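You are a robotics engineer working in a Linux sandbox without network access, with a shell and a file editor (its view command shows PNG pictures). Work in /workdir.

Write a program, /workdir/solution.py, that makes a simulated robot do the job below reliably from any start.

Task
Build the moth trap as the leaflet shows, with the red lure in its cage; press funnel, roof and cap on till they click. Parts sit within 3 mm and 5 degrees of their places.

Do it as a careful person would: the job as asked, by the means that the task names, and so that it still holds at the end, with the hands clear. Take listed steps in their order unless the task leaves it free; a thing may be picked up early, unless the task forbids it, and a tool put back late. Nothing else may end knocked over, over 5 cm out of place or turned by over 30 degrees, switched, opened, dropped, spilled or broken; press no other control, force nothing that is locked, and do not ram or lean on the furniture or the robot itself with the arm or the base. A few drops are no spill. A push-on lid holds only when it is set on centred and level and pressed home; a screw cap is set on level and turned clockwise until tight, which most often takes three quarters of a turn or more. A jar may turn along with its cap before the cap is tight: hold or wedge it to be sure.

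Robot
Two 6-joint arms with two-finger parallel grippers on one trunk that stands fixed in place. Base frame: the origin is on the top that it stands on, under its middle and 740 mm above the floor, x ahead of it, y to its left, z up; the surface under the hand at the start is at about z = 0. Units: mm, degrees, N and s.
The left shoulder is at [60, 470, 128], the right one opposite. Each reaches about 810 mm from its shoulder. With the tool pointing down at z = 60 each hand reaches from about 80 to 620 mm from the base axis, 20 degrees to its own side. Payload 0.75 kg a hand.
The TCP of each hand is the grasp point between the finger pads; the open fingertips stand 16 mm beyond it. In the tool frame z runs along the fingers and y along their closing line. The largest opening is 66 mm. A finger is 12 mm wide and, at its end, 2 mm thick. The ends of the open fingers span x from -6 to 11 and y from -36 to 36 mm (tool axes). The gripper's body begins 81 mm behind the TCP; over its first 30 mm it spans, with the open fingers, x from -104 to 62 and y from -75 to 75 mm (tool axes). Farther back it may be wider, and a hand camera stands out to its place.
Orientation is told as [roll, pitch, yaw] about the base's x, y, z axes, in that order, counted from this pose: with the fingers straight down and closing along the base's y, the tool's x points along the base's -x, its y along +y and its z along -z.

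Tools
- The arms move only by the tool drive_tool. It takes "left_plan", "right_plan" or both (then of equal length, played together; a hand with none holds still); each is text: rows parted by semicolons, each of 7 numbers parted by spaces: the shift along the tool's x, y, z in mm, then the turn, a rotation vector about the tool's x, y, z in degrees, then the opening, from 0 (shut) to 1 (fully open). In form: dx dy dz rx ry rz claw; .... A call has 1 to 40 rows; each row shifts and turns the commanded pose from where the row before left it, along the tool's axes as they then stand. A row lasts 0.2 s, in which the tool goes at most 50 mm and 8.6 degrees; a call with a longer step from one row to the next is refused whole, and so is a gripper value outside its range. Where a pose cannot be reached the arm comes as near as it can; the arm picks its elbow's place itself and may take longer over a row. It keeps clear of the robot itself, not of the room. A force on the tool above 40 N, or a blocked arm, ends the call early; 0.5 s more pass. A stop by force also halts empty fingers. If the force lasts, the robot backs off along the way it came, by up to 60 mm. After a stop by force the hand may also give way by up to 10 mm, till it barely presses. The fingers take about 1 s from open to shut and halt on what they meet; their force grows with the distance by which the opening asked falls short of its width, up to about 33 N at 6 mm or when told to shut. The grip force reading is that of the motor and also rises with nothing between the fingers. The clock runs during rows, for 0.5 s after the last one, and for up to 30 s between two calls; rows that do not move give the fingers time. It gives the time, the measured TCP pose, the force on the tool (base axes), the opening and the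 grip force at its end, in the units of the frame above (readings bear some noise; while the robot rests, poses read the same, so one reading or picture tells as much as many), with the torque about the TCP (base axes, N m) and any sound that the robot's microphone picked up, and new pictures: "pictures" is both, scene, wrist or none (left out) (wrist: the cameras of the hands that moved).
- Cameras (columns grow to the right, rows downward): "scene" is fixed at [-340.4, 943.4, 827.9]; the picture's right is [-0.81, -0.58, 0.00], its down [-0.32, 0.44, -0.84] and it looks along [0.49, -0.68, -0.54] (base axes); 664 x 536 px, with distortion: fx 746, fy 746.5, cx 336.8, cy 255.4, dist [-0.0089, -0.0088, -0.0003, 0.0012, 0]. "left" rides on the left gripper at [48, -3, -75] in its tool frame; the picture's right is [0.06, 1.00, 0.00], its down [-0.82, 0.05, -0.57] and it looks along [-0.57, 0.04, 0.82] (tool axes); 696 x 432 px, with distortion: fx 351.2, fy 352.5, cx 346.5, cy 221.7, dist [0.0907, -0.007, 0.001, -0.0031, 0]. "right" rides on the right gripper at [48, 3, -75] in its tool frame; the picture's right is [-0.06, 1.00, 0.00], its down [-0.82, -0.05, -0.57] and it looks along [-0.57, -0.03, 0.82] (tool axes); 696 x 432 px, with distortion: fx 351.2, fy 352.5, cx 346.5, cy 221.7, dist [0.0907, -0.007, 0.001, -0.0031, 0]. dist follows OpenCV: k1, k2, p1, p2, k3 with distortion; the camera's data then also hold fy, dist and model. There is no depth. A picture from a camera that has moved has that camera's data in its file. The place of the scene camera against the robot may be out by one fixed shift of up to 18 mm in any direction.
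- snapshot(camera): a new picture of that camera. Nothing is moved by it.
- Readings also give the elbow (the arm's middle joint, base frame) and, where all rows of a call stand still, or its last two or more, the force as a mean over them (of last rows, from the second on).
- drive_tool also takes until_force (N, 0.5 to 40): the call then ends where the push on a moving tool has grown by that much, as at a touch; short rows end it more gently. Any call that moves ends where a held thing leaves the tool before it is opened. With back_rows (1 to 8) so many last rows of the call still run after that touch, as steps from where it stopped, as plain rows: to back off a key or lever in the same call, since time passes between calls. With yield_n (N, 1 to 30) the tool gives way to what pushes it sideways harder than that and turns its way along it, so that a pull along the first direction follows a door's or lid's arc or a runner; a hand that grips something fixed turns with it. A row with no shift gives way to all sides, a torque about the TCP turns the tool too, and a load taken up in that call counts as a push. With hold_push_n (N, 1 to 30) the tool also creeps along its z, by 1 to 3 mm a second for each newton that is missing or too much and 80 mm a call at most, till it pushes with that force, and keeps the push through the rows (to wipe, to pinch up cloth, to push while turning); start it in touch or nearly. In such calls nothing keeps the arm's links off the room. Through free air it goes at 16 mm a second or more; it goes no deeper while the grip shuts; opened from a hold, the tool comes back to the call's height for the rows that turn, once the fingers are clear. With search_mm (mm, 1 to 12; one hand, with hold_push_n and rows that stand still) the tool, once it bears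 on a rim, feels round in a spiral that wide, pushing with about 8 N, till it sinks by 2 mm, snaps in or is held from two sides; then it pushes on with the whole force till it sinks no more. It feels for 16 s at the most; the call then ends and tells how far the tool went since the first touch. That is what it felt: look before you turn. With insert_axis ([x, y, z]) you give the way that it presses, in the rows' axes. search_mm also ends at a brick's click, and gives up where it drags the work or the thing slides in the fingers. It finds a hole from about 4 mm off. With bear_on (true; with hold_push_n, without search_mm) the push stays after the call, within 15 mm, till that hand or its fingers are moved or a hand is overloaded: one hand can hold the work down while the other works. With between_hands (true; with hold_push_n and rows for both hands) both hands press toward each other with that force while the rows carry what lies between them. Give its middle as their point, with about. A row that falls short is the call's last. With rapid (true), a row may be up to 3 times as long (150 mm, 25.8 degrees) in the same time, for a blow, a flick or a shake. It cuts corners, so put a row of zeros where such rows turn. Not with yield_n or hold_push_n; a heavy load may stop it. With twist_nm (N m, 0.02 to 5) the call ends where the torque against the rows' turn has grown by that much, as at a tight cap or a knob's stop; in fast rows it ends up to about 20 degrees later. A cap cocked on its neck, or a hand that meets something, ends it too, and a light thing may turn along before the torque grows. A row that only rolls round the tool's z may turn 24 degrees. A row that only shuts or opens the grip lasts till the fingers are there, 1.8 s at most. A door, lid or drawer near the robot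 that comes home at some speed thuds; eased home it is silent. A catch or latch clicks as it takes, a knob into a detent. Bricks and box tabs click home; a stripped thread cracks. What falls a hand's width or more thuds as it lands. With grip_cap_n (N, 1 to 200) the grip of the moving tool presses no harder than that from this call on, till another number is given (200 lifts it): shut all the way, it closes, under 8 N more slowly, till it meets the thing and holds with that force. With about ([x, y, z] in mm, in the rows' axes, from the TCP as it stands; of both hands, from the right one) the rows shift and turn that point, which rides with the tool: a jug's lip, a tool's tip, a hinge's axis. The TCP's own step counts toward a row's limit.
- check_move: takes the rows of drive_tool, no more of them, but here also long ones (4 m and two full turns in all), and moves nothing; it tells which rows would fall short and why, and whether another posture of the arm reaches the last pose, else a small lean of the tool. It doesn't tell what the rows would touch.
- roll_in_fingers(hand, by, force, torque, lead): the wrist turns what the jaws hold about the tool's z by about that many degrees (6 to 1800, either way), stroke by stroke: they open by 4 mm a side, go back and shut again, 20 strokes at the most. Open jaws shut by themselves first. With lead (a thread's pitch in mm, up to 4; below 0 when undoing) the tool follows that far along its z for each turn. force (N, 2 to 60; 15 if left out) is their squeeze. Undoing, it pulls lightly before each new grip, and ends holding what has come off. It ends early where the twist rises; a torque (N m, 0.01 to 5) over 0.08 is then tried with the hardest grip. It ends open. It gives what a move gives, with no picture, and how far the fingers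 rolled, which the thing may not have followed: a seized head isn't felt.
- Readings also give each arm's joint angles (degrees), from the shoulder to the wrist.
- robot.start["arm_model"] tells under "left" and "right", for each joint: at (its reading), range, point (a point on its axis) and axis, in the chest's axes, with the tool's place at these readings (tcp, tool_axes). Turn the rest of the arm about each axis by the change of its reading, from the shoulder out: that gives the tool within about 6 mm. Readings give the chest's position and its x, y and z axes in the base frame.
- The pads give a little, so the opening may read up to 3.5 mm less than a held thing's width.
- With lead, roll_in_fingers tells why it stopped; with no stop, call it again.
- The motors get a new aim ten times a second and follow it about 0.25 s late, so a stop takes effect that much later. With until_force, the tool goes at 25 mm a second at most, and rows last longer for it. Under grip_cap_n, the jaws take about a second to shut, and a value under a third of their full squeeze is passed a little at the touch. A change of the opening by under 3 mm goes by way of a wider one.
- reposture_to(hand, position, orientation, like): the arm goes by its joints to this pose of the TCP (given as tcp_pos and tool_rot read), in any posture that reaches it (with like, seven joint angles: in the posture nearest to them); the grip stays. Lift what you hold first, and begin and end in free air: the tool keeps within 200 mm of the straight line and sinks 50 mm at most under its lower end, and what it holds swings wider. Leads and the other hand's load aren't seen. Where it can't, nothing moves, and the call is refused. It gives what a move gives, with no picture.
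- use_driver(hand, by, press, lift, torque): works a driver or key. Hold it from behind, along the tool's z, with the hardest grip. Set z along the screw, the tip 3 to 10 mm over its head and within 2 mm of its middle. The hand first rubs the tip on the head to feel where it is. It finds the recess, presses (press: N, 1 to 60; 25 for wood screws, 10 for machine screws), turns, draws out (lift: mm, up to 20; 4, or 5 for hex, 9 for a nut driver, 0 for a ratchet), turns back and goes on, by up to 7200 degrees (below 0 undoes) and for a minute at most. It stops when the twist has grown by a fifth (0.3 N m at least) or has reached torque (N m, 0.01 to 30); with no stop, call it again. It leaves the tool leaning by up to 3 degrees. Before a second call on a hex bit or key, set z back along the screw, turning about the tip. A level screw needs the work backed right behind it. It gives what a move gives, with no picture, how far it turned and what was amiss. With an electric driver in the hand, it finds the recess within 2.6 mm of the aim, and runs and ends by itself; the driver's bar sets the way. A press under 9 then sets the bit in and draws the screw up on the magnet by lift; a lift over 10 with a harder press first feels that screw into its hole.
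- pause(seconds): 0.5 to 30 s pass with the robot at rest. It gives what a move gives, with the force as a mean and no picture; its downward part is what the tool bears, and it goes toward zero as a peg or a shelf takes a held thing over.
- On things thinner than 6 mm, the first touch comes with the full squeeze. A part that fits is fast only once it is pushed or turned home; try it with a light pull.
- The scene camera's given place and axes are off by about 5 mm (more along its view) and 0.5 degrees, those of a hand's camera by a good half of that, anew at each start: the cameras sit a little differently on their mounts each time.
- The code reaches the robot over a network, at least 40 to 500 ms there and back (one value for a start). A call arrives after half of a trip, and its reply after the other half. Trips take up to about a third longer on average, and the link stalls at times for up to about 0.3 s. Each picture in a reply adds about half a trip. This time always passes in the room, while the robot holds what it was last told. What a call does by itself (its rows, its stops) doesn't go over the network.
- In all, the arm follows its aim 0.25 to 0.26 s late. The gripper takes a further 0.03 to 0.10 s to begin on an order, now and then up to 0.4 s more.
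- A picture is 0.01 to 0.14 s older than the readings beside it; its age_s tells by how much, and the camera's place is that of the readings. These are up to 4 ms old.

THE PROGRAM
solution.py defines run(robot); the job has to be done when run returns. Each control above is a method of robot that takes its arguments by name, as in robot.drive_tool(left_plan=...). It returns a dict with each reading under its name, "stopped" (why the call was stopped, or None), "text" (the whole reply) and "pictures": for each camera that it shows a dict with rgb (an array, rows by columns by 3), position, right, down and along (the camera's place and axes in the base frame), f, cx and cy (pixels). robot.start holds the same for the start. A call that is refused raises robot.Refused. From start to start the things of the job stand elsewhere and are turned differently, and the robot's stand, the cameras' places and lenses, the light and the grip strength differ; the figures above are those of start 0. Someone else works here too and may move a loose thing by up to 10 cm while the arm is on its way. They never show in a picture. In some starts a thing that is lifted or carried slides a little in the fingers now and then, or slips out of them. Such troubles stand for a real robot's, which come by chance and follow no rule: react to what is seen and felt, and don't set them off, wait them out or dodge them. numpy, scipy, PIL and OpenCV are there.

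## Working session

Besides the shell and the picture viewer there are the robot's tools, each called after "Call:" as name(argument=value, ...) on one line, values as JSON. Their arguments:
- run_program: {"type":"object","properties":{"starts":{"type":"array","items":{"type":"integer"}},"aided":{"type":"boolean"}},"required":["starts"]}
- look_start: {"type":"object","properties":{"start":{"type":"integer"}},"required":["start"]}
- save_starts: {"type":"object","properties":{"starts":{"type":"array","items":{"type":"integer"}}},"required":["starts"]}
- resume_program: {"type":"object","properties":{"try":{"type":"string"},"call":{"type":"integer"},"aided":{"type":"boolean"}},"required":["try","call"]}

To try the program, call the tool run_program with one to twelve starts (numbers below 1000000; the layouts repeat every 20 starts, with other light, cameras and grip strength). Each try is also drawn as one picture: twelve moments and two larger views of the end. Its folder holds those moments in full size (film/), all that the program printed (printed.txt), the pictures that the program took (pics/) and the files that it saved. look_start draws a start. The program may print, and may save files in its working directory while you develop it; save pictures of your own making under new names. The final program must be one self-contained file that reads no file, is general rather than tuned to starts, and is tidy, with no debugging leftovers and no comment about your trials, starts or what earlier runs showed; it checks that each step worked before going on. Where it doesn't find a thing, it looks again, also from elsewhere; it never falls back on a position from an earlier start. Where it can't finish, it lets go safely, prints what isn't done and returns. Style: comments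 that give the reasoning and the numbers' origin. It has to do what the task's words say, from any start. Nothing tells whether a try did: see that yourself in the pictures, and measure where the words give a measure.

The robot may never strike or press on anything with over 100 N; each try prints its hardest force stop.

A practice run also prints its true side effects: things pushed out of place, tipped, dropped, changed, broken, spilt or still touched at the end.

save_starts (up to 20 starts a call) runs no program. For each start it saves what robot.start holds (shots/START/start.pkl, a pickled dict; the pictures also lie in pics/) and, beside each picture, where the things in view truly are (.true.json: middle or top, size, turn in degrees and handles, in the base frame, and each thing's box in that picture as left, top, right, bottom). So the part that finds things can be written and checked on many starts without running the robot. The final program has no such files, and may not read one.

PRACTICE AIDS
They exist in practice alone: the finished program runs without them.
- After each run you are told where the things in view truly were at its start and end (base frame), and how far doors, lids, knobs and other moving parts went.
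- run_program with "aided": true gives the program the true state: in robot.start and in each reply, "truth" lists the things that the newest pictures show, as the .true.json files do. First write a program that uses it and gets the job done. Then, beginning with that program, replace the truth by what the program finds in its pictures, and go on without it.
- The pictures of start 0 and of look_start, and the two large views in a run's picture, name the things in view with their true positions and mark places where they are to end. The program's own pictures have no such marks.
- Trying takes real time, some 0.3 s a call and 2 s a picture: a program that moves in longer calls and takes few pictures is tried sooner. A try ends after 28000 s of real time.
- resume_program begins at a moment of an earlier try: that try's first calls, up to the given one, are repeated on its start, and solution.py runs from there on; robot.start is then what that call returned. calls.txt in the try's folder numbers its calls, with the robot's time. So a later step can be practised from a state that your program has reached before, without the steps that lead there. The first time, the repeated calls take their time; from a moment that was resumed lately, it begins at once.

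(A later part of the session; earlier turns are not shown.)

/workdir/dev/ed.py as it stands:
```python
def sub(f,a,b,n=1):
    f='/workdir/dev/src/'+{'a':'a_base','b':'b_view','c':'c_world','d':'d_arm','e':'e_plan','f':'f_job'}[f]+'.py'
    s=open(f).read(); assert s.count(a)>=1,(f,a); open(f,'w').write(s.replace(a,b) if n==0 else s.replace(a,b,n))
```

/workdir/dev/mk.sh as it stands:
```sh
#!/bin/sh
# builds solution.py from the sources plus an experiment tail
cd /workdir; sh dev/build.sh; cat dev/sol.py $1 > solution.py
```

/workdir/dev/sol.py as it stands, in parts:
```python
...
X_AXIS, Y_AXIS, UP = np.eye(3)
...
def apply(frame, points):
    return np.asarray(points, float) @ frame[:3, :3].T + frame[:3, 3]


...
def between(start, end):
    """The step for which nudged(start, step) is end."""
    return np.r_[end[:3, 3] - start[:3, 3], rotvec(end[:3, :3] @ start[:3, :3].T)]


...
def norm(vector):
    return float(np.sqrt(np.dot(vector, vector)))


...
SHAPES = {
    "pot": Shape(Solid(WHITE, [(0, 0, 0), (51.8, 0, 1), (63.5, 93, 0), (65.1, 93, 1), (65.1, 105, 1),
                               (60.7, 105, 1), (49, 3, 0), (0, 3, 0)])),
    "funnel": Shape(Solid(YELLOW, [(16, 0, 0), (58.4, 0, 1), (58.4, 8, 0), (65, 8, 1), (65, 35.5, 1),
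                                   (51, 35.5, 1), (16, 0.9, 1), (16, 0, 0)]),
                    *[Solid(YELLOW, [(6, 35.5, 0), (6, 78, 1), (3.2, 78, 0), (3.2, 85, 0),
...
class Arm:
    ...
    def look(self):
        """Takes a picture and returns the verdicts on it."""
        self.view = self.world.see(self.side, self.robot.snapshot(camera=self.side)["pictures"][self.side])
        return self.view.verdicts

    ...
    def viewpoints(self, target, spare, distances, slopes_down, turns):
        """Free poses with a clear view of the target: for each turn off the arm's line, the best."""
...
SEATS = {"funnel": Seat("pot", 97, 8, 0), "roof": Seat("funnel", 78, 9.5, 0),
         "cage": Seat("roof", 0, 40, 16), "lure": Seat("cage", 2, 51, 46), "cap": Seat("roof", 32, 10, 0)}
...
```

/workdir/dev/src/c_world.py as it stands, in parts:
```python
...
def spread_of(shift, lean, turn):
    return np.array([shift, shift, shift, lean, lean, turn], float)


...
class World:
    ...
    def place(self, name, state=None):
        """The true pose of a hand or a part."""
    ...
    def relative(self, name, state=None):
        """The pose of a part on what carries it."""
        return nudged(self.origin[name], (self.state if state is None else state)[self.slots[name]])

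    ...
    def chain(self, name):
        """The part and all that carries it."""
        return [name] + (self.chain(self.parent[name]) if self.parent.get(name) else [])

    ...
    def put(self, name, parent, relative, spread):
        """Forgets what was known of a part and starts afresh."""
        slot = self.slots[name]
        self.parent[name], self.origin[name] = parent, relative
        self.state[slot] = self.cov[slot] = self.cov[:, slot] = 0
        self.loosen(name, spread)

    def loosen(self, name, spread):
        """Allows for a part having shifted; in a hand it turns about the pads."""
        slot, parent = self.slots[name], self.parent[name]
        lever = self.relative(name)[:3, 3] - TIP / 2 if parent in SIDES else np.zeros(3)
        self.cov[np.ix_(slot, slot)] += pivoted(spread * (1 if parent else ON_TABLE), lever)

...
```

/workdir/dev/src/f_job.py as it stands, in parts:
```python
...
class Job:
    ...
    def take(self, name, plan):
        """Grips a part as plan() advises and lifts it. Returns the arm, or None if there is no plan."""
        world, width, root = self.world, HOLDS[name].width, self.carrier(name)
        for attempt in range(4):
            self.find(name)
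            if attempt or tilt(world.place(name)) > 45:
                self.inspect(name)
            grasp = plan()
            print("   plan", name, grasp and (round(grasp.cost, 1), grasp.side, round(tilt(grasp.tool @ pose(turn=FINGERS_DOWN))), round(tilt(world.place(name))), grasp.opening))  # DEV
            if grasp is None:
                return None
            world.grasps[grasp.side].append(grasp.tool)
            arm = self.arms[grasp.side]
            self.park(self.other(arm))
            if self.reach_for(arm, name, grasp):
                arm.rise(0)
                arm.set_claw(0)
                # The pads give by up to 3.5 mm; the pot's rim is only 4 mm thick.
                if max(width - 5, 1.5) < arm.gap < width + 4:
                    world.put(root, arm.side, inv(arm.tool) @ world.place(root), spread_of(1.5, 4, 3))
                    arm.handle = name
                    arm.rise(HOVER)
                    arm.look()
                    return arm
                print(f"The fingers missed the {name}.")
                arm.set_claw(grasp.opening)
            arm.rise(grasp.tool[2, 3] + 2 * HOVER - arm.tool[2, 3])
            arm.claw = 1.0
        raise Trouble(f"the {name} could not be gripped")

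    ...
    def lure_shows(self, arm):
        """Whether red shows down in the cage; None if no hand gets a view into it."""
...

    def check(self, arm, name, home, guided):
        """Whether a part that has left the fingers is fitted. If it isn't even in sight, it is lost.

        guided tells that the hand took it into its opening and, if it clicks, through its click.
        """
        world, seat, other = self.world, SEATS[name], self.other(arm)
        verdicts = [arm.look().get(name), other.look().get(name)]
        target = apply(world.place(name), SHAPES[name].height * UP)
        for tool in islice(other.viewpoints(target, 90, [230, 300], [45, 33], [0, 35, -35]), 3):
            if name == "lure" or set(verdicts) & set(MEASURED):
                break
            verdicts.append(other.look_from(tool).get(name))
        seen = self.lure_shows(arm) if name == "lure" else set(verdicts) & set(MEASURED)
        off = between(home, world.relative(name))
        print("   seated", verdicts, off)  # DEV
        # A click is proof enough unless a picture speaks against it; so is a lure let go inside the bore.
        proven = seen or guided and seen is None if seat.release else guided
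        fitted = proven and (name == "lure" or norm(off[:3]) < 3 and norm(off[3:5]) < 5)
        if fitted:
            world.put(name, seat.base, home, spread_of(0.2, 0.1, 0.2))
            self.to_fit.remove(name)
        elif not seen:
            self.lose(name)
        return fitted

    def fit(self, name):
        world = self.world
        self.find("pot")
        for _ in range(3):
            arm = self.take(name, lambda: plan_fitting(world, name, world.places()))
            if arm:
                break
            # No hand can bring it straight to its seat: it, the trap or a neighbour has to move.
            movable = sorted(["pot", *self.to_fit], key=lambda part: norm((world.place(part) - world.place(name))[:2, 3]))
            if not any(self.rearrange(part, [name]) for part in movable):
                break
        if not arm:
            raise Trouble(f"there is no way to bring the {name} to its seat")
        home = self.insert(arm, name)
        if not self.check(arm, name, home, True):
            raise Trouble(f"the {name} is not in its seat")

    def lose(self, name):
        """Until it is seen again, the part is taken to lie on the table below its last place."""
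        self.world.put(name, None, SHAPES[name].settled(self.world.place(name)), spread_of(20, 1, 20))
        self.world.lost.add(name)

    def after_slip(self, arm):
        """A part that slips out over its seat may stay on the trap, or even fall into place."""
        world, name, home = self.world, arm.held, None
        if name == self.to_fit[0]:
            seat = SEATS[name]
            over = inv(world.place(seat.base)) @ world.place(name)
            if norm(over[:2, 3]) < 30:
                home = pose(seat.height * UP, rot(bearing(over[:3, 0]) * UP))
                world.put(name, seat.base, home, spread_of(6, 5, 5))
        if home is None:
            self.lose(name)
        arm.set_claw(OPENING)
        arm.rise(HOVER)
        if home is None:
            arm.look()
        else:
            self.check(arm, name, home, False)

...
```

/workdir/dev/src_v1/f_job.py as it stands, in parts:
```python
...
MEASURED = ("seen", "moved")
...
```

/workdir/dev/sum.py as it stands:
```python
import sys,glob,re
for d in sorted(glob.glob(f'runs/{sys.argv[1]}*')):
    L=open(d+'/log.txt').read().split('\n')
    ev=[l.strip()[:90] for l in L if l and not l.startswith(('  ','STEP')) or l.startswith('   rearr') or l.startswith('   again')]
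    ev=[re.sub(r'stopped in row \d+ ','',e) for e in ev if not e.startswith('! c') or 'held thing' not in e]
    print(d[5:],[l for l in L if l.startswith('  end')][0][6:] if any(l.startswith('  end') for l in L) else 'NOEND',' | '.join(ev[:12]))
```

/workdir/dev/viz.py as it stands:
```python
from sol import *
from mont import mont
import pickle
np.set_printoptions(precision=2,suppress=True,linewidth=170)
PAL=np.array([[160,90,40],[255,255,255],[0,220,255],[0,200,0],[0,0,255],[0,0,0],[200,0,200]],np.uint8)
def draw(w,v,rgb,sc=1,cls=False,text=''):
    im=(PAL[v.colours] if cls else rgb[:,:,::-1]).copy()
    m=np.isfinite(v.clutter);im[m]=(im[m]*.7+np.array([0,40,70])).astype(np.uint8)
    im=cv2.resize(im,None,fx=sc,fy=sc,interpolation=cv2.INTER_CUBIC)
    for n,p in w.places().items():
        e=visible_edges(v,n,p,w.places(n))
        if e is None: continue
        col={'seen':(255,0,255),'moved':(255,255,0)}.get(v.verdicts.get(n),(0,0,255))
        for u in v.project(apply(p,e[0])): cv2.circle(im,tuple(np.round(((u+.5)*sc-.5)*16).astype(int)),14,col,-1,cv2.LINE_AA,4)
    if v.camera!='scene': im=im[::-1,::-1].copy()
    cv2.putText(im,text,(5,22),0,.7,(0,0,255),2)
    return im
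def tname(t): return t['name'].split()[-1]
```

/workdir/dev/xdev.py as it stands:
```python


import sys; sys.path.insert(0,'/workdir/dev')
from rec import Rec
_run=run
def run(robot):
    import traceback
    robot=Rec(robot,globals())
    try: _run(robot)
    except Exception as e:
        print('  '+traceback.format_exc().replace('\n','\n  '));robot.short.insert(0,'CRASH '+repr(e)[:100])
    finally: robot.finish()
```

```bash
cd /workdir; ls runs | tr '\n' ' '; grep -l "slipped" runs/0*/log.txt | while read f; do echo "== $f"; grep -B3 -A2 "slipped" $f | cut -c1-170 | head -14; done | head -150; cat dev/rec.py
```

```text
002_start1 003_start0 004_start4 005_start24 005_start4 006_start24 007_start0 008_start0 009_start0 010_start0 011_start1 011_start2 012_start1 013_start1 013_start10 013_start3 013_start5 013_start6 013_start7 013_start8 013_start9 014_start8 014_start9 015_start8 016_start3 016_start8 017_start3 018_start3 019_start3 020_start1 020_start3 020_start5 020_start7 020_start8 020_start9 021_start11 021_start12 021_start13 021_start14 021_start15 021_start7 022_start12 022_start13 022_start16 022_start17 022_start18 022_start19 023_start20 023_start21 023_start22 023_start23 023_start25 023_start26 023_start28 023_start29 023_start30 023_start44 025_start30 025_start44 == runs/011_start2/log.txt
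  #37 c174 t304 right roof:s(-2,1,-0) lure:s(-2,3,-0)
  #38 c185 t317 right roof:s(-2,1,-0) lure:s(-2,3,-0)
! c187 t322 stopped in row 4 (right hand): the held thing left the tool; the commanded pose is now the measured one None right [195.4, -176.4, 60.4] 0.0
Trouble: the roof slipped out of the fingers
  #39 c190 t326 right funnel:s(-2,2,-0) lure:s(-2,3,-0) roof:m(-2,1,-0)
STEP roof
== runs/013_start5/log.txt
  #41 c193 t364 right roof:s(6,3,-0) cage:s(4,5,-1)
  #42 c196 t368 right roof:s(4,3,0)
! c197 t373 stopped in row 17 (right hand): the held thing left the tool thud right [322.1, -200.7, 291.3] 0.0
Trouble: the roof slipped out of the fingers.
  #43 c200 t376 right funnel:s(3,4,-0) cage:s(4,5,-1)
  #44 c202 t382 scene pot:s(3,4,-0) funnel:s(3,4,-0) roof:m(5,3,0) cap:s(4,1,-0) cage:s(4,6,-1)
--
  #45 c204 t388 right roof:s(6,3,0)
  #46 c213 t398 right roof:s(6,3,0)
  #47 c227 t415 right roof:s(6,4,0)
Trouble: the roof slipped out of the fingers.
  #48 c232 t423 right roof:m(6,4,0)
STEP roof
--
== runs/013_start7/log.txt
  #60 c249 t422 left funnel:m(-3,-1,0) roof:s(-4,1,0) cap:s(-2,-0,-0) cage:s(-3,1,-1)
   doubt 0.59 [  16.3    0.3   34.8  -39.2 -145.1   10.8]
   again True [ 0.8 -1.5  0.1  0.5  0.1  0.1] 9.9
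Trouble: the roof slipped out of the fingers.
  #61 c266 t442 right
  #62 c269 t452 scene cap:s(-2,-0,-0) cage:g(-3,1,-1) lure:s(-4,1,-0)
== runs/020_start5/log.txt
   grip True [ 0.   0.9 -1.5  0.2 -0.1  0.1] 5.0
  #35 c96 t209 right roof:s(4,-1,0)
! c97 t214 stopped in row 16 (right hand): the held thing left the tool thud right [327.4, -210.3, 283.1] 0.1
Trouble: the roof slipped out of the fingers.
  #36 c100 t217 right funnel:s(3,3,-0) cage:s(4,3,-1)
  #37 c102 t222 scene pot:t(3,3,-0) funnel:s(3,3,-0) roof:m(5,1,0) cap:s(4,1,-0) cage:s(4,4,-1)
--
   grip True [ 0.5  0.7 -1.2  0.1  0.   0.4] -1.3
  #64 c194 t404 left lure:s(3,3,-1)
! c195 t409 stopped in row 18 (left hand): the held thing left the tool thud left [302.7, 87.5, 282.1] 0.0
Trouble: the lure slipped out of the fingers.
  #65 c198 t413 left roof:s(3,4,0) cage:s(3,4,-0)
  #66 c200 t419 scene pot:s(4,3,-0) funnel:s(4,3,-0) roof:s(4,3,0) cap:s(4,1,-0)
== runs/020_start7/log.txt
   grip True [ 0.6  0.5 -0.3 -0.1 -0.2 -0.2] -1.5
  #71 c189 t366 left lure:s(-3,-1,-2)
! c190 t370 stopped in row 13 (left hand): the held thing left the tool thud left [168.4, 113.8, 277.6] 0.0
Trouble: the lure slipped out of the fingers.
  #72 c193 t373 left roof:s(-2,-1,0)
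  #73 c195 t378 scene cap:s(-2,-2,-0) lure:m(-3,0,-0)
== runs/023_start20/log.txt
   settle 0 [-0.4 -0.5 -0.3 -0.  -0.1 -0. ] 0.8
   grip True [ 0.2  0.1 -1.5 -0.2  0.2  0. ] 4.4
! c88 t183 stopped in row 4 (right hand): the held thing left the tool None right [275.5, -185.5, 71.6] 0.1
Trouble: the roof slipped out of the fingers.
  #33 c91 t187 right roof:s(4,-2,-0) cap:s(7,-1,-0) lure:s(8,-1,-0)
STEP roof
--
   grip True [-0.6 -1.   0.1 -0.2  0.2  0.1] 0.6
  #58 c178 t335 left cap:s(7,-2,-0) lure:s(9,-2,-1)
! c179 t340 stopped in row 14 (left hand): the held thing left the tool thud left [315.1, 103.7, 220.9] 0.0
Trouble: the lure slipped out of the fingers.
  #59 c182 t344 left funnel:s(7,-0,-0) roof:s(7,-0,0) cap:s(7,-2,-0)
  #60 c184 t350 scene pot:s(7,-1,-0) funnel:s(7,-1,-0) roof:s(7,-1,0) cap:s(7,-2,-0) cage:s(7,-1,-0) lure:s(8,-2,-0)
--
== runs/023_start22/log.txt
   grip True [-0.1 -1.  -0.2 -0.   0.1  0.2] 1.6
  #19 c38 t88 left funnel:s(-5,3,1)
! c39 t92 stopped in row 17 (left hand): the held thing left the tool thud left [347.4, 186.2, 192.2] 0.0
Trouble: the funnel slipped out of the fingers.
  #20 c42 t96 left pot:m(-2,2,-1) funnel:g(33,-59,-0) cap:s(-3,1,-0) cage:s(-2,1,-1) lure:s(-2,2,-0)
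  #21 c44 t101 scene roof:s(-2,0,-0) cap:s(-3,1,-0) cage:s(-2,1,-1)
== runs/025_start30/log.txt
   grip True [ 0.7  0.4  0.2 -0.2 -0.1  0. ] -2.1
  #24 c64 t156 left funnel:s(1,-1,0)
! c65 t160 stopped in row 8 (left hand): the held thing left the tool None left [46.4, 215.1, 191.3] 0.0
Trouble: the funnel slipped out of the fingers.
  #25 c68 t164 left roof:s(-1,-1,-0)
  #26 c70 t169 scene funnel:s(2,1,-0) roof:s(-1,-1,-0) cap:s(0,-3,-0) cage:s(0,-1,-1) lure:s(2,-2,-0)
== runs/025_start44/log.txt
   grip True [-0.1  0.7 -0.7  0.   0.2  0.2] 1.0
  #51 c138 t330 left cage:s(-1,1,0)
! c139 t334 stopped in row 11 (left hand): the held thing left the tool thud left [208.9, -39.6, 200.7] 0.0
Trouble: the cage slipped out of the fingers.
  #52 c142 t338 left
  #53 c144 t346 scene pot:s(-0,1,-0) funnel:s(-0,0,-0) roof:s(-0,0,0) cap:s(-0,1,-0) cage:m(-1,-0,0) lure:s(0,1,-0)
# dev-only recorder: dumps the world before every picture; the log goes to log.txt
import pickle,cv2,numpy as np,os,time,builtins
np.set_printoptions(precision=1,suppress=True,linewidth=200)
class Rec:
    def __init__(s,robot,mod):
        s._r=robot;s.start=robot.start;s.Refused=robot.Refused;s.truth={};s.n=0;s.k=0;s.t=0;s.t0=time.time();s.mod=mod
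        s._t(robot.start);os.makedirs('w',exist_ok=True);s.f=open('log.txt','w');s.g=open('moves.txt','w');s.short=[];s.w=None
        def pr(*a,**k):
            builtins.print(*a,**k,file=s.f,flush=True);t=' '.join(map(str,a))
            if not t.startswith((' ','STEP')): s.short.append(f'[c{s.n}] {t}')
        mod['print']=s.pr=pr
        W=mod['World'];W._see=W.see
        def see(w,camera,pic,*a,**k):
            s.w=w;p=dict(pic);p['rgb']=cv2.imencode('.png',pic['rgb'])[1]
            before=pickle.dumps(w.__dict__)
            v=W._see(w,camera,pic,*a,**k)
            pickle.dump(dict(before=before,camera=camera,pic=p,truth=s.truth,args=(a,k),call=s.n),open(f'w/{s.k:03d}.pkl','wb'))
            out=[]
            for n,vd in v.verdicts.items():
                if vd in (None,'hidden'): continue
                e=''
                if n in s.truth and n in w.parent and s.fresh:
                    e='(%.0f,%.0f,%.0f)'%tuple(mod['apply'](w.place(n),mod['SHAPES'][n].middle)-s.truth[n]['centre'])
                out.append(f'{n}:{vd[0]}{e}')
            pr(f'  #{s.k} c{s.n} t{s.t:.0f} {camera}',*out);s.k+=1
            return v
        W.see=see
    def _t(s,r):
        s.fresh=bool(r.get('truth'));s.t=r.get('time_s',s.t)
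        if s.fresh: s.truth={t['name'].split()[-1]:t for t in r['truth']}
    def __getattr__(s,name):
        f=getattr(s._r,name)
        def call(*a,**k):
            r=f(*a,**k);s.n+=1;s._t(r)
            for sd in('left','right'):
                if sd+'_plan' in k:
                    rows=np.array([[float(x) for x in row.split()] for row in k[sd+'_plan'].split(';')])
                    ro,pi,ya=r[sd+'_tool_rot'];R=s.mod['rot'];M=R([0,0,ya])@R([0,pi,0])@R([ro,0,0])@np.diag([-1,1,-1.])
                    builtins.print(f'c{s.n} t{s.t:.0f}',sd[0],len(rows),M@rows[:,:3].sum(0),'at',np.array(r[sd+'_tcp_pos']),np.array(r[sd+'_tool_rot']),'F',np.array(r[sd+'_ft_force']),'g',r[sd+'_finger_gap'],r[sd+'_finger_force'],r.get('heard') or '',{x:v for x,v in k.items() if 'plan' not in x} or '',file=s.g,flush=True)
            if r.get('stopped') or r.get('heard'):
                sd=[x for x in('left','right') if x+'_plan' in k][:1] or ['left']
                s.pr(f"{'  ' if 'snap' in (r.get('heard') or '') and not r.get('stopped') else ''}! c{s.n} t{s.t:.0f}",(r.get('stopped') or '').split(';')[0] or None,r.get('heard'),sd[0],r.get(sd[0]+'_tcp_pos'),r.get(sd[0]+'_finger_gap'))
            return r
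        return call
    def finish(s):
        if s.w is not None and s.w.leaflet is not None: s.pr('  leaflet',s.mod['apply'](s.w.leaflet,[96.5,0,0]),s.mod['bearing'](s.w.leaflet[:3,0])-90)
        s.pr(f'  end: {s.k} pictures, {time.time()-s.t0:.0f} s real, {time.process_time():.0f} s cpu')
        for t in [t for t in s.short if "held thing" not in t][:5]: builtins.print(t[:130].replace('; the commanded pose is now the measured one',''))
```

```bash
cd /workdir/dev; python - <<'EOF'
from ed import sub
old=open('src/f_job.py').read()
a=old.index('    def check(self, arm, name, home, guided):'); b=old.index('    def fit(self, name):')
sub('f', old[a:b], '''    def sits(self, arm, name, home):
        """True once a picture shows the part in its seat, False if several speak against it, else None."""
        world, other, against = self.world, self.other(arm), 0
        top = apply(world.place(name), SHAPES[name].height * UP)
        views = islice(other.viewpoints(top, 90, [230, 300], [45, 33], [0, 35, -35]), 3)
        for verdicts in chain(map(Arm.look, (other, arm)), map(other.look_from, views)):
            off = between(home, world.relative(name))
            print("   seated", verdicts.get(name), off)  # DEV
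            # The task's own limits; a part can't be lower than its seat, whatever a picture says.
            if verdicts.get(name) in MEASURED and max(norm(off[:2]), off[2]) < 3 and norm(off[3:5]) < 5:
                return True
            against += verdicts.get(name) in (*MEASURED, "gone")
            world.loosen(name, spread_of(2, 2, 2))
        return False if against > 1 else None

    def check(self, arm, name, home, guided):
        """Whether a part that has left the fingers is fitted.

        guided tells that the hand took it into its opening and, if it clicks, through its click.
        That is proof enough unless the pictures speak against it.
        """
        world, seat = self.world, SEATS[name]
        shows = self.lure_shows(arm) if name == "lure" else self.sits(arm, name, home)
        fitted = guided and shows is not False or shows and seat.release > 0
        if fitted:
            world.put(name, seat.base, home, spread_of(0.2, 0.1, 0.2))
            self.to_fit.remove(name)
        elif name == "lure" or not shows and self.other(arm).look().get(name) not in MEASURED:
            self.lose(name)
        return fitted

''')
sub('f','''            self.check(arm, name, home, False)''','''            self.check(arm, name, home, "snap" in arm.heard)''')
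sub('f','''                    arm.handle = name
''','''                    arm.handle, arm.heard = name, ""
''')
EOF
cd /workdir; sh dev/mk.sh dev/xdev.py; python dev/sum.py 023; python dev/sum.py 025; sed -n 1,200p runs/025_start30/log.txt | grep -v settle | cut -c1-150 | sed -n 18,75p
```

```text
023_start20  90 pictures, 728 s real, 81 s cpu rearrange pot 10.9 3.2 [160. -20.  -0.] [0. 0. 1.] | Trouble: the roof slipped out of the fingers. | Trouble: the lure slipped out of the fingers. | Trouble: the lure slipped out of the fingers. | The trap is built.
023_start21  70 pictures, 1209 s real, 360 s cpu rearrange pot 22.7 3.1 [200.   0.  -0.] [0. 0. 1.] | Trouble: the lure is not in its seat. | rearrange lure inf 0.3 [ 200. -200.   -0.] [0. 0. 1.] | rearrange lure inf 0.4 [ 320. -200.   -0.] [0. 0. 1.] | rearrange lure inf 0.4 [ 260. -200.   -0.] [0. 0. 1.] | rearrange lure inf 0.4 [ 140. -200.   -0.] [0. 0. 1.] | Trouble: there is no way to bring the lure to its seat. | rearrange lure inf 0.3 [ 200. -200.   -0.] [0. 0. 1.] | rearrange lure inf 0.4 [ 320. -200.   -0.] [0. 0. 1.] | rearrange lure inf 0.4 [ 260. -200.   -0.] [0. 0. 1.] | rearrange lure inf 0.4 [ 140. -200.   -0.] [0. 0. 1.] | Trouble: there is no way to bring the lure to its seat.
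023_start22  79 pictures, 1172 s real, 322 s cpu Trouble: the funnel slipped out of the fingers. | rearrange pot 13.5 8.4 [160.   0.  -0.] [0. 0. 1.] | Trouble: the lure is not in its seat. | rearrange lure inf 0.2 [ 260. -200.   -0.] [0. 0. 1.] | rearrange lure inf 0.3 [ 200. -200.   -0.] [0. 0. 1.] | rearrange lure inf 0.3 [ 320. -200.   -0.] [0. 0. 1.] | rearrange lure inf 0.3 [ 140. -200.   -0.] [0. 0. 1.] | Trouble: there is no way to bring the lure to its seat. | rearrange lure inf 0.2 [ 260. -200.   -0.] [0. 0. 1.] | rearrange lure inf 0.3 [ 200. -200.   -0.] [0. 0. 1.] | rearrange lure inf 0.3 [ 320. -200.   -0.] [0. 0. 1.] | rearrange lure inf 0.3 [ 140. -200.   -0.] [0. 0. 1.]
023_start23  56 pictures, 886 s real, 237 s cpu Trouble: the lure is not in its seat. | rearrange lure inf 0.2 [360. 200.  -0.] [0. 0. 1.] | rearrange lure inf 0.3 [260. 260.  -0.] [0. 0. 1.] | rearrange lure inf 0.3 [300. 200.  -0.] [0. 0. 1.] | rearrange lure inf 0.6 [300. 140.  -0.] [0. 0. 1.] | Trouble: there is no way to bring the lure to its seat. | rearrange lure inf 0.2 [360. 200.  -0.] [0. 0. 1.] | rearrange lure inf 0.3 [260. 260.  -0.] [0. 0. 1.] | rearrange lure inf 0.3 [300. 200.  -0.] [0. 0. 1.] | rearrange lure inf 0.6 [300. 140.  -0.] [0. 0. 1.] | Trouble: there is no way to bring the lure to its seat. | rearrange lure inf 0.2 [360. 200.  -0.] [0. 0. 1.]
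023_start25  73 pictures, 619 s real, 63 s cpu rearrange pot inf 5.5 [260.   0.  -0.] [0. 0. 1.] | The trap is built.
023_start26  72 pictures, 612 s real, 67 s cpu The trap is built.
023_start28  55 pictures, 1012 s real, 298 s cpu Trouble: the lure is not in its seat. | rearrange lure inf 0.3 [240. 240.  -0.] [0. 0. 1.] | rearrange lure inf 0.3 [280. 200.  -0.] [0. 0. 1.] | rearrange lure inf 0.4 [300. 260.  -0.] [0. 0. 1.] | rearrange lure inf 0.4 [180. 240.  -0.] [0. 0. 1.] | Trouble: there is no way to bring the lure to its seat. | rearrange lure inf 0.3 [240. 240.  -0.] [0. 0. 1.] | rearrange lure inf 0.3 [280. 200.  -0.] [0. 0. 1.] | rearrange lure inf 0.4 [300. 260.  -0.] [0. 0. 1.] | rearrange lure inf 0.4 [180. 240.  -0.] [0. 0. 1.] | Trouble: there is no way to bring the lure to its seat. | rearrange lure inf 0.3 [240. 240.  -0.] [0. 0. 1.]
023_start29  70 pictures, 1161 s real, 359 s cpu rearrange pot 15.8 7.9 [160.  20.  -0.] [0. 0. 1.] | Trouble: the lure is not in its seat. | rearrange lure inf 0.2 [260. 260.  -0.] [0. 0. 1.] | rearrange lure inf 0.2 [320. 200.  -0.] [0. 0. 1.] | rearrange lure inf 0.2 [200. 220.  -0.] [0. 0. 1.] | rearrange lure inf 0.2 [260. 200.  -0.] [0. 0. 1.] | Trouble: there is no way to bring the lure to its seat. | rearrange lure inf 0.2 [260. 260.  -0.] [0. 0. 1.] | rearrange lure inf 0.2 [320. 200.  -0.] [0. 0. 1.] | rearrange lure inf 0.2 [200. 220.  -0.] [0. 0. 1.] | rearrange lure inf 0.2 [260. 200.  -0.] [0. 0. 1.] | Trouble: there is no way to bring the lure to its seat.
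023_start30  94 pictures, 952 s real, 82 s cpu rearrange pot 19.7 9.8 [400. -60.  -0.] [0. 0. 1.] | Trouble: the lure is not in its seat. | Trouble: the lure is nowhere to be seen. | Not fitted: lure, cap
023_start44  50 pictures, 532 s real, 76 s cpu again [14.2 10.7  0.4 -0.3 -0.1  0.5] | again [-12.6 -11.6   0.2  -0.2   0.2  -3.4] | Trouble: the left arm finds no clear way. | Trouble: the left arm finds no clear way. | Trouble: the left arm finds no clear way. | Trouble: the left arm finds no clear way. | Trouble: the left arm finds no clear way. | Trouble: the left arm finds no clear way. | Trouble: the left arm finds no clear way. | Trouble: the left arm finds no clear way. | Trouble: the left arm finds no clear way. | Trouble: the left arm finds no clear way.
025_start30  90 pictures, 754 s real, 108 s cpu rearrange pot 18.9 10.2 [400. -60.  -0.] [0. 0. 1.] | Trouble: the funnel slipped out of the fingers. | Trouble: the funnel can't be brought to its seat as it is held. | again [-1.5 22.8  0.3 -0.  -0.   9.4] | The trap is built.
025_start44  109 pictures, 1144 s real, 111 s cpu The funnel did not go in. | again [-15.4  -8.5  -0.1   0.3  -0.1  -2.2] | Trouble: the cage slipped out of the fingers. | Trouble: the cage is not in its seat. | The fingers missed the cage. | The fingers missed the cage. | The fingers missed the cage. | Trouble: the cage could not be gripped. | again [0. 0. 0. 0. 0. 0.] | Trouble: the pot is nowhere to be seen. | ! c300 t750 (left hand): the force on the tool passed its limit at 53 N  | Trouble: the left arm was stopped ((left hand): the force on the tool pa
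  #14 c27 t87 right pot:s(1,-2,-0) cap:s(-0,-4,-0)
  #15 c30 t91 right pot:s(1,-2,-0) cap:s(0,-3,-0)
  #16 c32 t94 right pot:s(1,-1,-0) cap:s(0,-3,-0)
   grip True [-0.  -0.5  2.3  0.   0.   0.1] -1.1
  #17 c40 t105 right pot:s(1,-1,-0) cap:s(0,-3,-0)
  #18 c41 t105 right pot:s(0,-2,0) cap:s(0,-3,-0)
  #19 c43 t115 right pot:s(1,-4,2)
   put 6 [ 1.2 -0.1  1.6 -0.   0.1 -0.3] 6.9
  #20 c51 t128 right pot:s(1,-4,-0)
STEP funnel
   plan funnel (np.float64(3.0), 'left', 30, 0, 66.0)
  #21 c54 t142 left funnel:s(2,-1,-0)
  #22 c56 t144 left funnel:s(2,-1,-0)
  #23 c58 t147 left funnel:s(2,-1,-0)
   grip True [ 0.7  0.4  0.2 -0.2 -0.1  0. ] -2.1
  #24 c64 t156 left funnel:s(1,-1,0)
! c65 t160 stopped in row 8 (left hand): the held thing left the tool None left [46.4, 215.1, 191.3] 0.0
Trouble: the funnel slipped out of the fingers.
  #25 c68 t164 left roof:s(-1,-1,-0)
  #26 c70 t169 scene funnel:s(2,1,-0) roof:s(-1,-1,-0) cap:s(0,-3,-0) cage:s(0,-1,-1) lure:s(2,-2,-0)
STEP funnel
   plan funnel (np.float64(3.2), 'left', 30, 0, 66.0)
  #27 c72 t190 left pot:m(47,-44,-1) funnel:s(1,-0,-0) roof:s(-0,-2,0) cage:s(1,-1,-1) lure:s(3,-1,-0)
  #28 c75 t196 left pot:m(65,-58,-1) funnel:s(1,-0,-0) roof:s(-0,-2,0) cage:s(1,-2,-0) lure:s(3,-1,-0)
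  #29 c77 t199 left pot:s(66,-60,-1) funnel:s(1,-0,-0) roof:s(-0,-2,-0) cage:s(1,-2,-0)
   grip True [ 0.6 -0.2 -0.2  0.1  0.1  0. ] 1.8
  #30 c82 t207 left funnel:s(1,0,-0) roof:s(-0,-2,-0)
Trouble: the funnel can't be brought to its seat as it is held.
  #31 c83 t207 left funnel:s(1,0,-0) roof:s(-0,-2,-0)
  #32 c86 t220 left pot:m(12,-24,-1) funnel:s(2,-2,1) cage:s(1,-2,-0)
   put 3 [-0.6 -1.4  0.5  0.3  0.5 -0.4] 8.5
  #33 c93 t232 left pot:t(11,-23,-1) funnel:s(2,-2,-0) cap:s(1,-2,-0) cage:s(1,-1,-0)
STEP funnel
   plan funnel (1.7, 'right', 30, 0, 66.0)
  #34 c96 t262 right funnel:s(2,-4,-0)
  #35 c100 t267 right funnel:s(2,-3,-0)
  #36 c103 t271 right funnel:s(2,-3,-0) cap:s(1,-2,-0)
   grip True [-0.3 -0.9  1.2 -0.4  0.3 -0. ] -1.5
  #37 c110 t282 right funnel:s(2,-2,-0)
  #38 c112 t289 right funnel:s(1,-5,2)
  #39 c114 t297 left pot:m(1,-4,-1) funnel:s(1,-4,1)
   doubt 0.82 [   8.2   50.3   73.9  -19.1 -149.     5.4]
   again [-1.5 22.8  0.3 -0.  -0.   9.4]
  #40 c116 t300 right pot:s(1,-3,-1) funnel:s(0,-4,1)
  #41 c117 t300 left pot:s(1,-4,-1) funnel:s(0,-4,1)
   doubt 0.48 [   8.1   50.4   73.8  -19.  -149.1    5.5]
  #42 c119 t304 right funnel:s(1,-4,1)
  #43 c120 t304 left pot:s(1,-4,-1) funnel:s(1,-4,1)
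   doubt 0.58 [   8.4   50.2   73.9  -19.  -148.9    5.5]
   aim 0 0.13 -6.0
   dip 5.5 4.6 [ 0.4 -0.6] -0.7 
   press 0 [ 0.3 -0.7  1.4  0.   0.1 -0.3] [1.8, 2.0, 0.7] 
  ! c123 t311 None snap right [412.5, -111.7, 166.4] 10.9
   press 5 [ 0.4 -0.8  0.1 -0.1  0.2 -0.2] [-1.3, -1.7, 7.1] snap
  #44 c128 t318 right funnel:s(1,-5,1)
  #45 c129 t318 left pot:s(1,-5,-1) funnel:s(1,-4,0)
   seated ['seen', 'seen'] [-0.5  0.   0.4  0.1 -0.  -0.1]
STEP roof
```

```bash
cd /workdir; export OMP_NUM_THREADS=1; cat dev/replay.py dev/t23.py dev/show.py; python dev/t23.py 025 2>&1 | tail -30
```

```text
# replay of the held phases of recorded runs with the present code (loosening approximated)
from show import *
import sol,os
def phases(run,part):
    n=len(glob.glob(run+'/w/*.pkl'));cur=[];out=[]
    for i in range(n):
        d=pickle.load(open(f'{run}/w/{i:03d}.pkl','rb'));b=pickle.loads(d['before'])
        if b['parent'].get(part) in SIDES: cur.append(i)
        elif cur: out.append(cur);cur=[]
    return out+([cur] if cur else [])
def sync(w,b):
    for s in SIDES:
        read=b.read[s];way=norm(between(w.read[s],read)*[1,1,1,4,4,4])
        keep,slot=np.exp(-(way+6)/200),w.slots[s][DRIFT]
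        w.state[slot]*=keep;w.cov[slot]*=keep;w.cov[:,slot]*=keep;w.cov[slot,slot]+=(1-keep**2)*DRIFT_SPREAD**2
        w.read[s],w.gap[s],w.joints[s]=read,b.gap[s],b.joints[s]
def replay(run,idx,part,verbose=False):
    w=None;res=[]
    for i in idx:
        b,d,pic=load(run,i)
        if w is None: w=b;side=w.parent[part]
        else:
            way=norm(between(w.read[side],b.read[side])[:3]);sync(w,b)
            if d['camera']==side:
                k=1.5 if way>60 else .6;w.loosen(part,spread_of(k,k,k))
                if part!='pot': w.loosen('pot',spread_of(k,k,k))
        v=w.see(d['camera'],pic);nt=[x for x in getattr(v,'notes',[]) if x[0]==part]
        rel=w.relative(part);res.append((i,d['camera']==side,v.verdicts.get(part),nt[0][-1] if nt else None,rel[:3,3].copy(),rel[:3,2].copy()))
        if verbose: print(i,'own' if d['camera']==side else 'oth',v.verdicts.get(part),nt and nt[0][1:],rel[:3,3],rel[:3,2]*57.3,round(w.doubt(part,side),2))
    return res
def summary(runs,part):
    S={True:[],False:[]};J=[];none=0
    for run in runs:
        for idx in phases(run,part):
            r=replay(run,idx[:14],part)
            for x in r:
                if x[3] is not None: S[x[1]].append(x[3])
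                else: none+=1
            P=np.array([x[4] for x in r]);J+=list(np.linalg.norm(P[2:]-np.median(P,0),axis=1))
    q=lambda a:np.percentile(a,[50,80,95,100]).round(1) if len(a) else ''
    print(part,'own',len(S[True]),q(S[True]),'other',len(S[False]),q(S[False]),'none',none,'scatter',q(J),flush=True)
if __name__=='__main__':
    if len(sys.argv)>3:
        run=rundir(sys.argv[1])
        for idx in phases(run,sys.argv[2]): print('--');replay(run,idx[:int(sys.argv[3])],sys.argv[2],True)
    else:
        for p in sys.argv[2].split(','): summary(sorted(glob.glob(f'runs/{sys.argv[1]}*')),p)
from show import *
import re
for run in sorted(sum([glob.glob(f'runs/{p}*') for p in sys.argv[1].split(',')],[])):
    L=[l for l in open(run+'/log.txt') if l.startswith('  #')]
    E=np.array([[float(x) for x in m.split(',')] for l in L[8:] for m in re.findall(r':s\(([^)]*)\)',l)]);off=np.median(E,0)*[1,1,0]
    for l in L[12:]:
        if ':m' not in l: continue
        i=int(l.split()[0][1:]);w,d,pic=load(run,i)
        before={n:apply(w.place(n),SHAPES[n].middle) for n in w.parent};par=dict(w.parent);lost=set(w.lost)
        v=w.see(d['camera'],pic)
        for n in re.findall(r'(\w+):m',l):
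            if n not in d['truth'] or n not in before or n in lost: continue
            t=np.array(d['truth'][n]['centre'])+off;nt=[tuple(map(float,x[1:])) for x in getattr(v,'notes',[]) if x[0]==n]
            print(run[5:],i,d['camera'],n,par[n],v.verdicts.get(n),nt,'err %.1f -> %.1f'%(norm(before[n]-t),norm(apply(w.place(n),SHAPES[n].middle)-t)),flush=True)
# usage: show.py run "[indices]" cols scale [mode]   mode: o overlay (default), r raw, c classes
from viz import *
import sys,glob
def load(run,i):
    d=pickle.load(open(f'{run}/w/{i:03d}.pkl','rb'));w=World.__new__(World);w.grasps={s:[] for s in SIDES};w.__dict__.update(pickle.loads(d['before']))
    pic=dict(d['pic']);pic['rgb']=cv2.imdecode(pic['rgb'],1)
    return w,d,pic
def rundir(r): return r if '/' in r else sorted(glob.glob(f'runs/{r}*'))[-1]
if __name__=='__main__':
    run=rundir(sys.argv[1]);ims=[];mode=sys.argv[5] if len(sys.argv)>5 else 'o'
    for i in eval(sys.argv[2]):
        w,d,pic=load(run,i)
        if 'r' in mode:
            im=pic['rgb'][:,:,::-1];im=(im if d['camera']=='scene' else im[::-1,::-1]).copy();cv2.putText(im,str(i),(5,22),0,.7,(0,0,255),2);ims.append(im)
        if 'o' in mode or 'c' in mode:
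            v=w.see(d['camera'],pic,*d['args'][0],**d['args'][1]);print(i,v.verdicts,str(getattr(v,'notes','')).replace('np.float64',''))
            if 'o' in mode: ims.append(draw(w,v,pic['rgb'],text=str(i)))
            if 'c' in mode: ims.append(draw(w,v,pic['rgb'],cls=True,text=str(i)))
    mont(ims,int(sys.argv[3]),sc=float(sys.argv[4]))
025_start30 12 right pot None moved [(0.55, 0.99, 0.02, 0.93, 31.8), (0.0, 0.0, 0.0, 0.75, 40.6)] err 1.9 -> 1.2
025_start30 27 left pot None seen [(0.45, 0.99, 0.01, 0.88, 226.1), (0.0, 0.0, 0.0, 0.81, 3.9)] err 0.9 -> 0.6
025_start30 28 left pot None seen [(0.56, 0.95, 0.01, 0.79, 39.7), (0.0, 0.0, 0.0, 0.64, 26.5)] err 61.9 -> 68.7
025_start30 32 left pot None moved [(0.56, 0.98, 0.09, 0.82, 340.7), (0.0, 0.0, 0.0, 0.54, 30.7)] err 86.8 -> 23.5
025_start30 39 left pot None None [(0.62, 0.98, 0.12, 0.79, 37.2)] err 22.6 -> 22.5
025_start30 51 left funnel pot seen [(0.56, 0.97, 0.02, 0.68, 38.5), (0.0, 0.0, 0.0, 0.77, 1.9)] err 1.5 -> 1.4
025_start44 21 right pot None None [(0.31, 0.98, 0.02, 0.67, 30.3), (0.0, 0.0, 0.0, 0.66, 31.2)] err 1.4 -> 1.4
025_start44 22 right pot None None [(0.35, 0.95, 0.02, 0.73, 67.5), (0.0, 0.0, 0.0, 0.62, 46.8)] err 2.6 -> 2.7
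025_start44 25 right pot None moved [(0.53, 0.99, 0.03, 0.77, 132.2), (0.0, 0.0, 0.0, 0.04, 50.4), (0.54, 0.99, 0.02, 0.76, 1.7)] err 14.1 -> 1.4
025_start44 40 left funnel pot seen [(0.31, 1.0, 0.02, 0.78, 83.1), (0.0, 0.0, 0.0, 0.8, 1.1)] err 1.3 -> 1.3
025_start44 41 left funnel pot seen [(0.36, 0.97, 0.0, 0.76, 34.8), (0.0, 0.0, 0.0, 0.73, 8.5)] err 2.0 -> 1.2
025_start44 42 left funnel pot seen [(0.47, 0.98, 0.01, 0.76, 46.4), (0.0, 0.0, 0.0, 0.85, 1.9)] err 0.9 -> 1.0
025_start44 60 left cage right moved [(0.47, 0.94, 0.01, 0.98, 35.1), (0.0, 0.0, 0.0, 0.98, 35.4)] err 4.7 -> 0.4
025_start44 62 right cage right seen [(0.88, 0.95, 0.0, 1.0, 1.8)] err 1.7 -> 1.6
025_start44 64 left cage right moved [(0.46, 0.91, 0.01, 0.86, 48.9), (0.0, 0.0, 0.0, 0.88, 48.1)] err 5.7 -> 0.8
025_start44 71 left roof funnel moved [(0.83, 0.97, 0.02, 1.0, 111.4), (0.0, 0.0, 0.0, 1.0, 109.9)] err 3.0 -> 1.0
025_start44 79 left roof funnel moved [(0.86, 0.97, 0.01, 0.99, 332.6), (0.0, 0.0, 0.0, 0.99, 320.4)] err 2.1 -> 1.1
```

Call:
run_program(starts=[44,50], aided=true)

```text
start 44: the program ran to its end; ended at 491 s after 223 calls; force stops 0; side effects: none; picture: runs/026_start44/film.png
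truly, at the start (base frame, mm): trap pot middle [159.0, 134.0, 53.0], turned 8.0 degrees; lure cage middle [221.0, -49.0, 27.0], turned -54.0 degrees; moth lure middle [376.0, 37.0, 11.0], turned -32.0 degrees; trap funnel middle [237.0, 340.0, 44.0], turned 120.0 degrees; trap roof middle [310.0, -203.0, 20.0], turned 144.0 degrees; trap cap middle [309.0, 172.0, 13.0], turned -166.0 degrees; trap leaflet middle [551.0, 349.0, 133.0], turned -88.0 degrees
truly, at the end (base frame, mm): trap pot middle [160.0, 134.0, 53.0], turned 8.0 degrees; trap funnel middle [160.0, 134.0, 141.0], turned 89.0 degrees; trap roof middle [160.0, 134.0, 195.0], turned 179.0 degrees; trap cap middle [160.0, 134.0, 220.0], turned 109.0 degrees; trap leaflet middle [551.0, 349.0, 133.0], turned -88.0 degrees
[c70] Trouble: the roof slipped out of the fingers.
[c223] The trap is built.

start 50: the program ran to its end; ended at 567 s after 264 calls; force stops 0; side effects: none; picture: runs/026_start50/film.png
truly, at the start (base frame, mm): trap pot middle [193.0, 132.0, 53.0], turned 84.0 degrees; lure cage middle [143.0, 7.0, 27.0], turned -148.0 degrees; moth lure middle [151.0, 232.0, 11.0], turned 0.0 degrees; trap funnel middle [3.0, 261.0, 44.0], turned -100.0 degrees; trap roof middle [125.0, -169.0, 20.0], turned -124.0 degrees; trap cap middle [316.0, 92.0, 13.0], turned -30.0 degrees; trap leaflet middle [453.0, 400.0, 133.0], turned -88.0 degrees
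truly, at the end (base frame, mm): trap pot middle [395.0, -59.0, 53.0], turned 68.0 degrees; trap funnel middle [395.0, -59.0, 141.0], turned 13.0 degrees; trap roof middle [395.0, -59.0, 195.0], turned -167.0 degrees; trap cap middle [395.0, -59.0, 220.0], turned -11.0 degrees; trap leaflet middle [453.0, 400.0, 133.0], turned -88.0 degrees
[c104] Trouble: the roof slipped out of the fingers.
[c120] Trouble: the roof slipped out of the fingers.
[c264] The trap is built.
```

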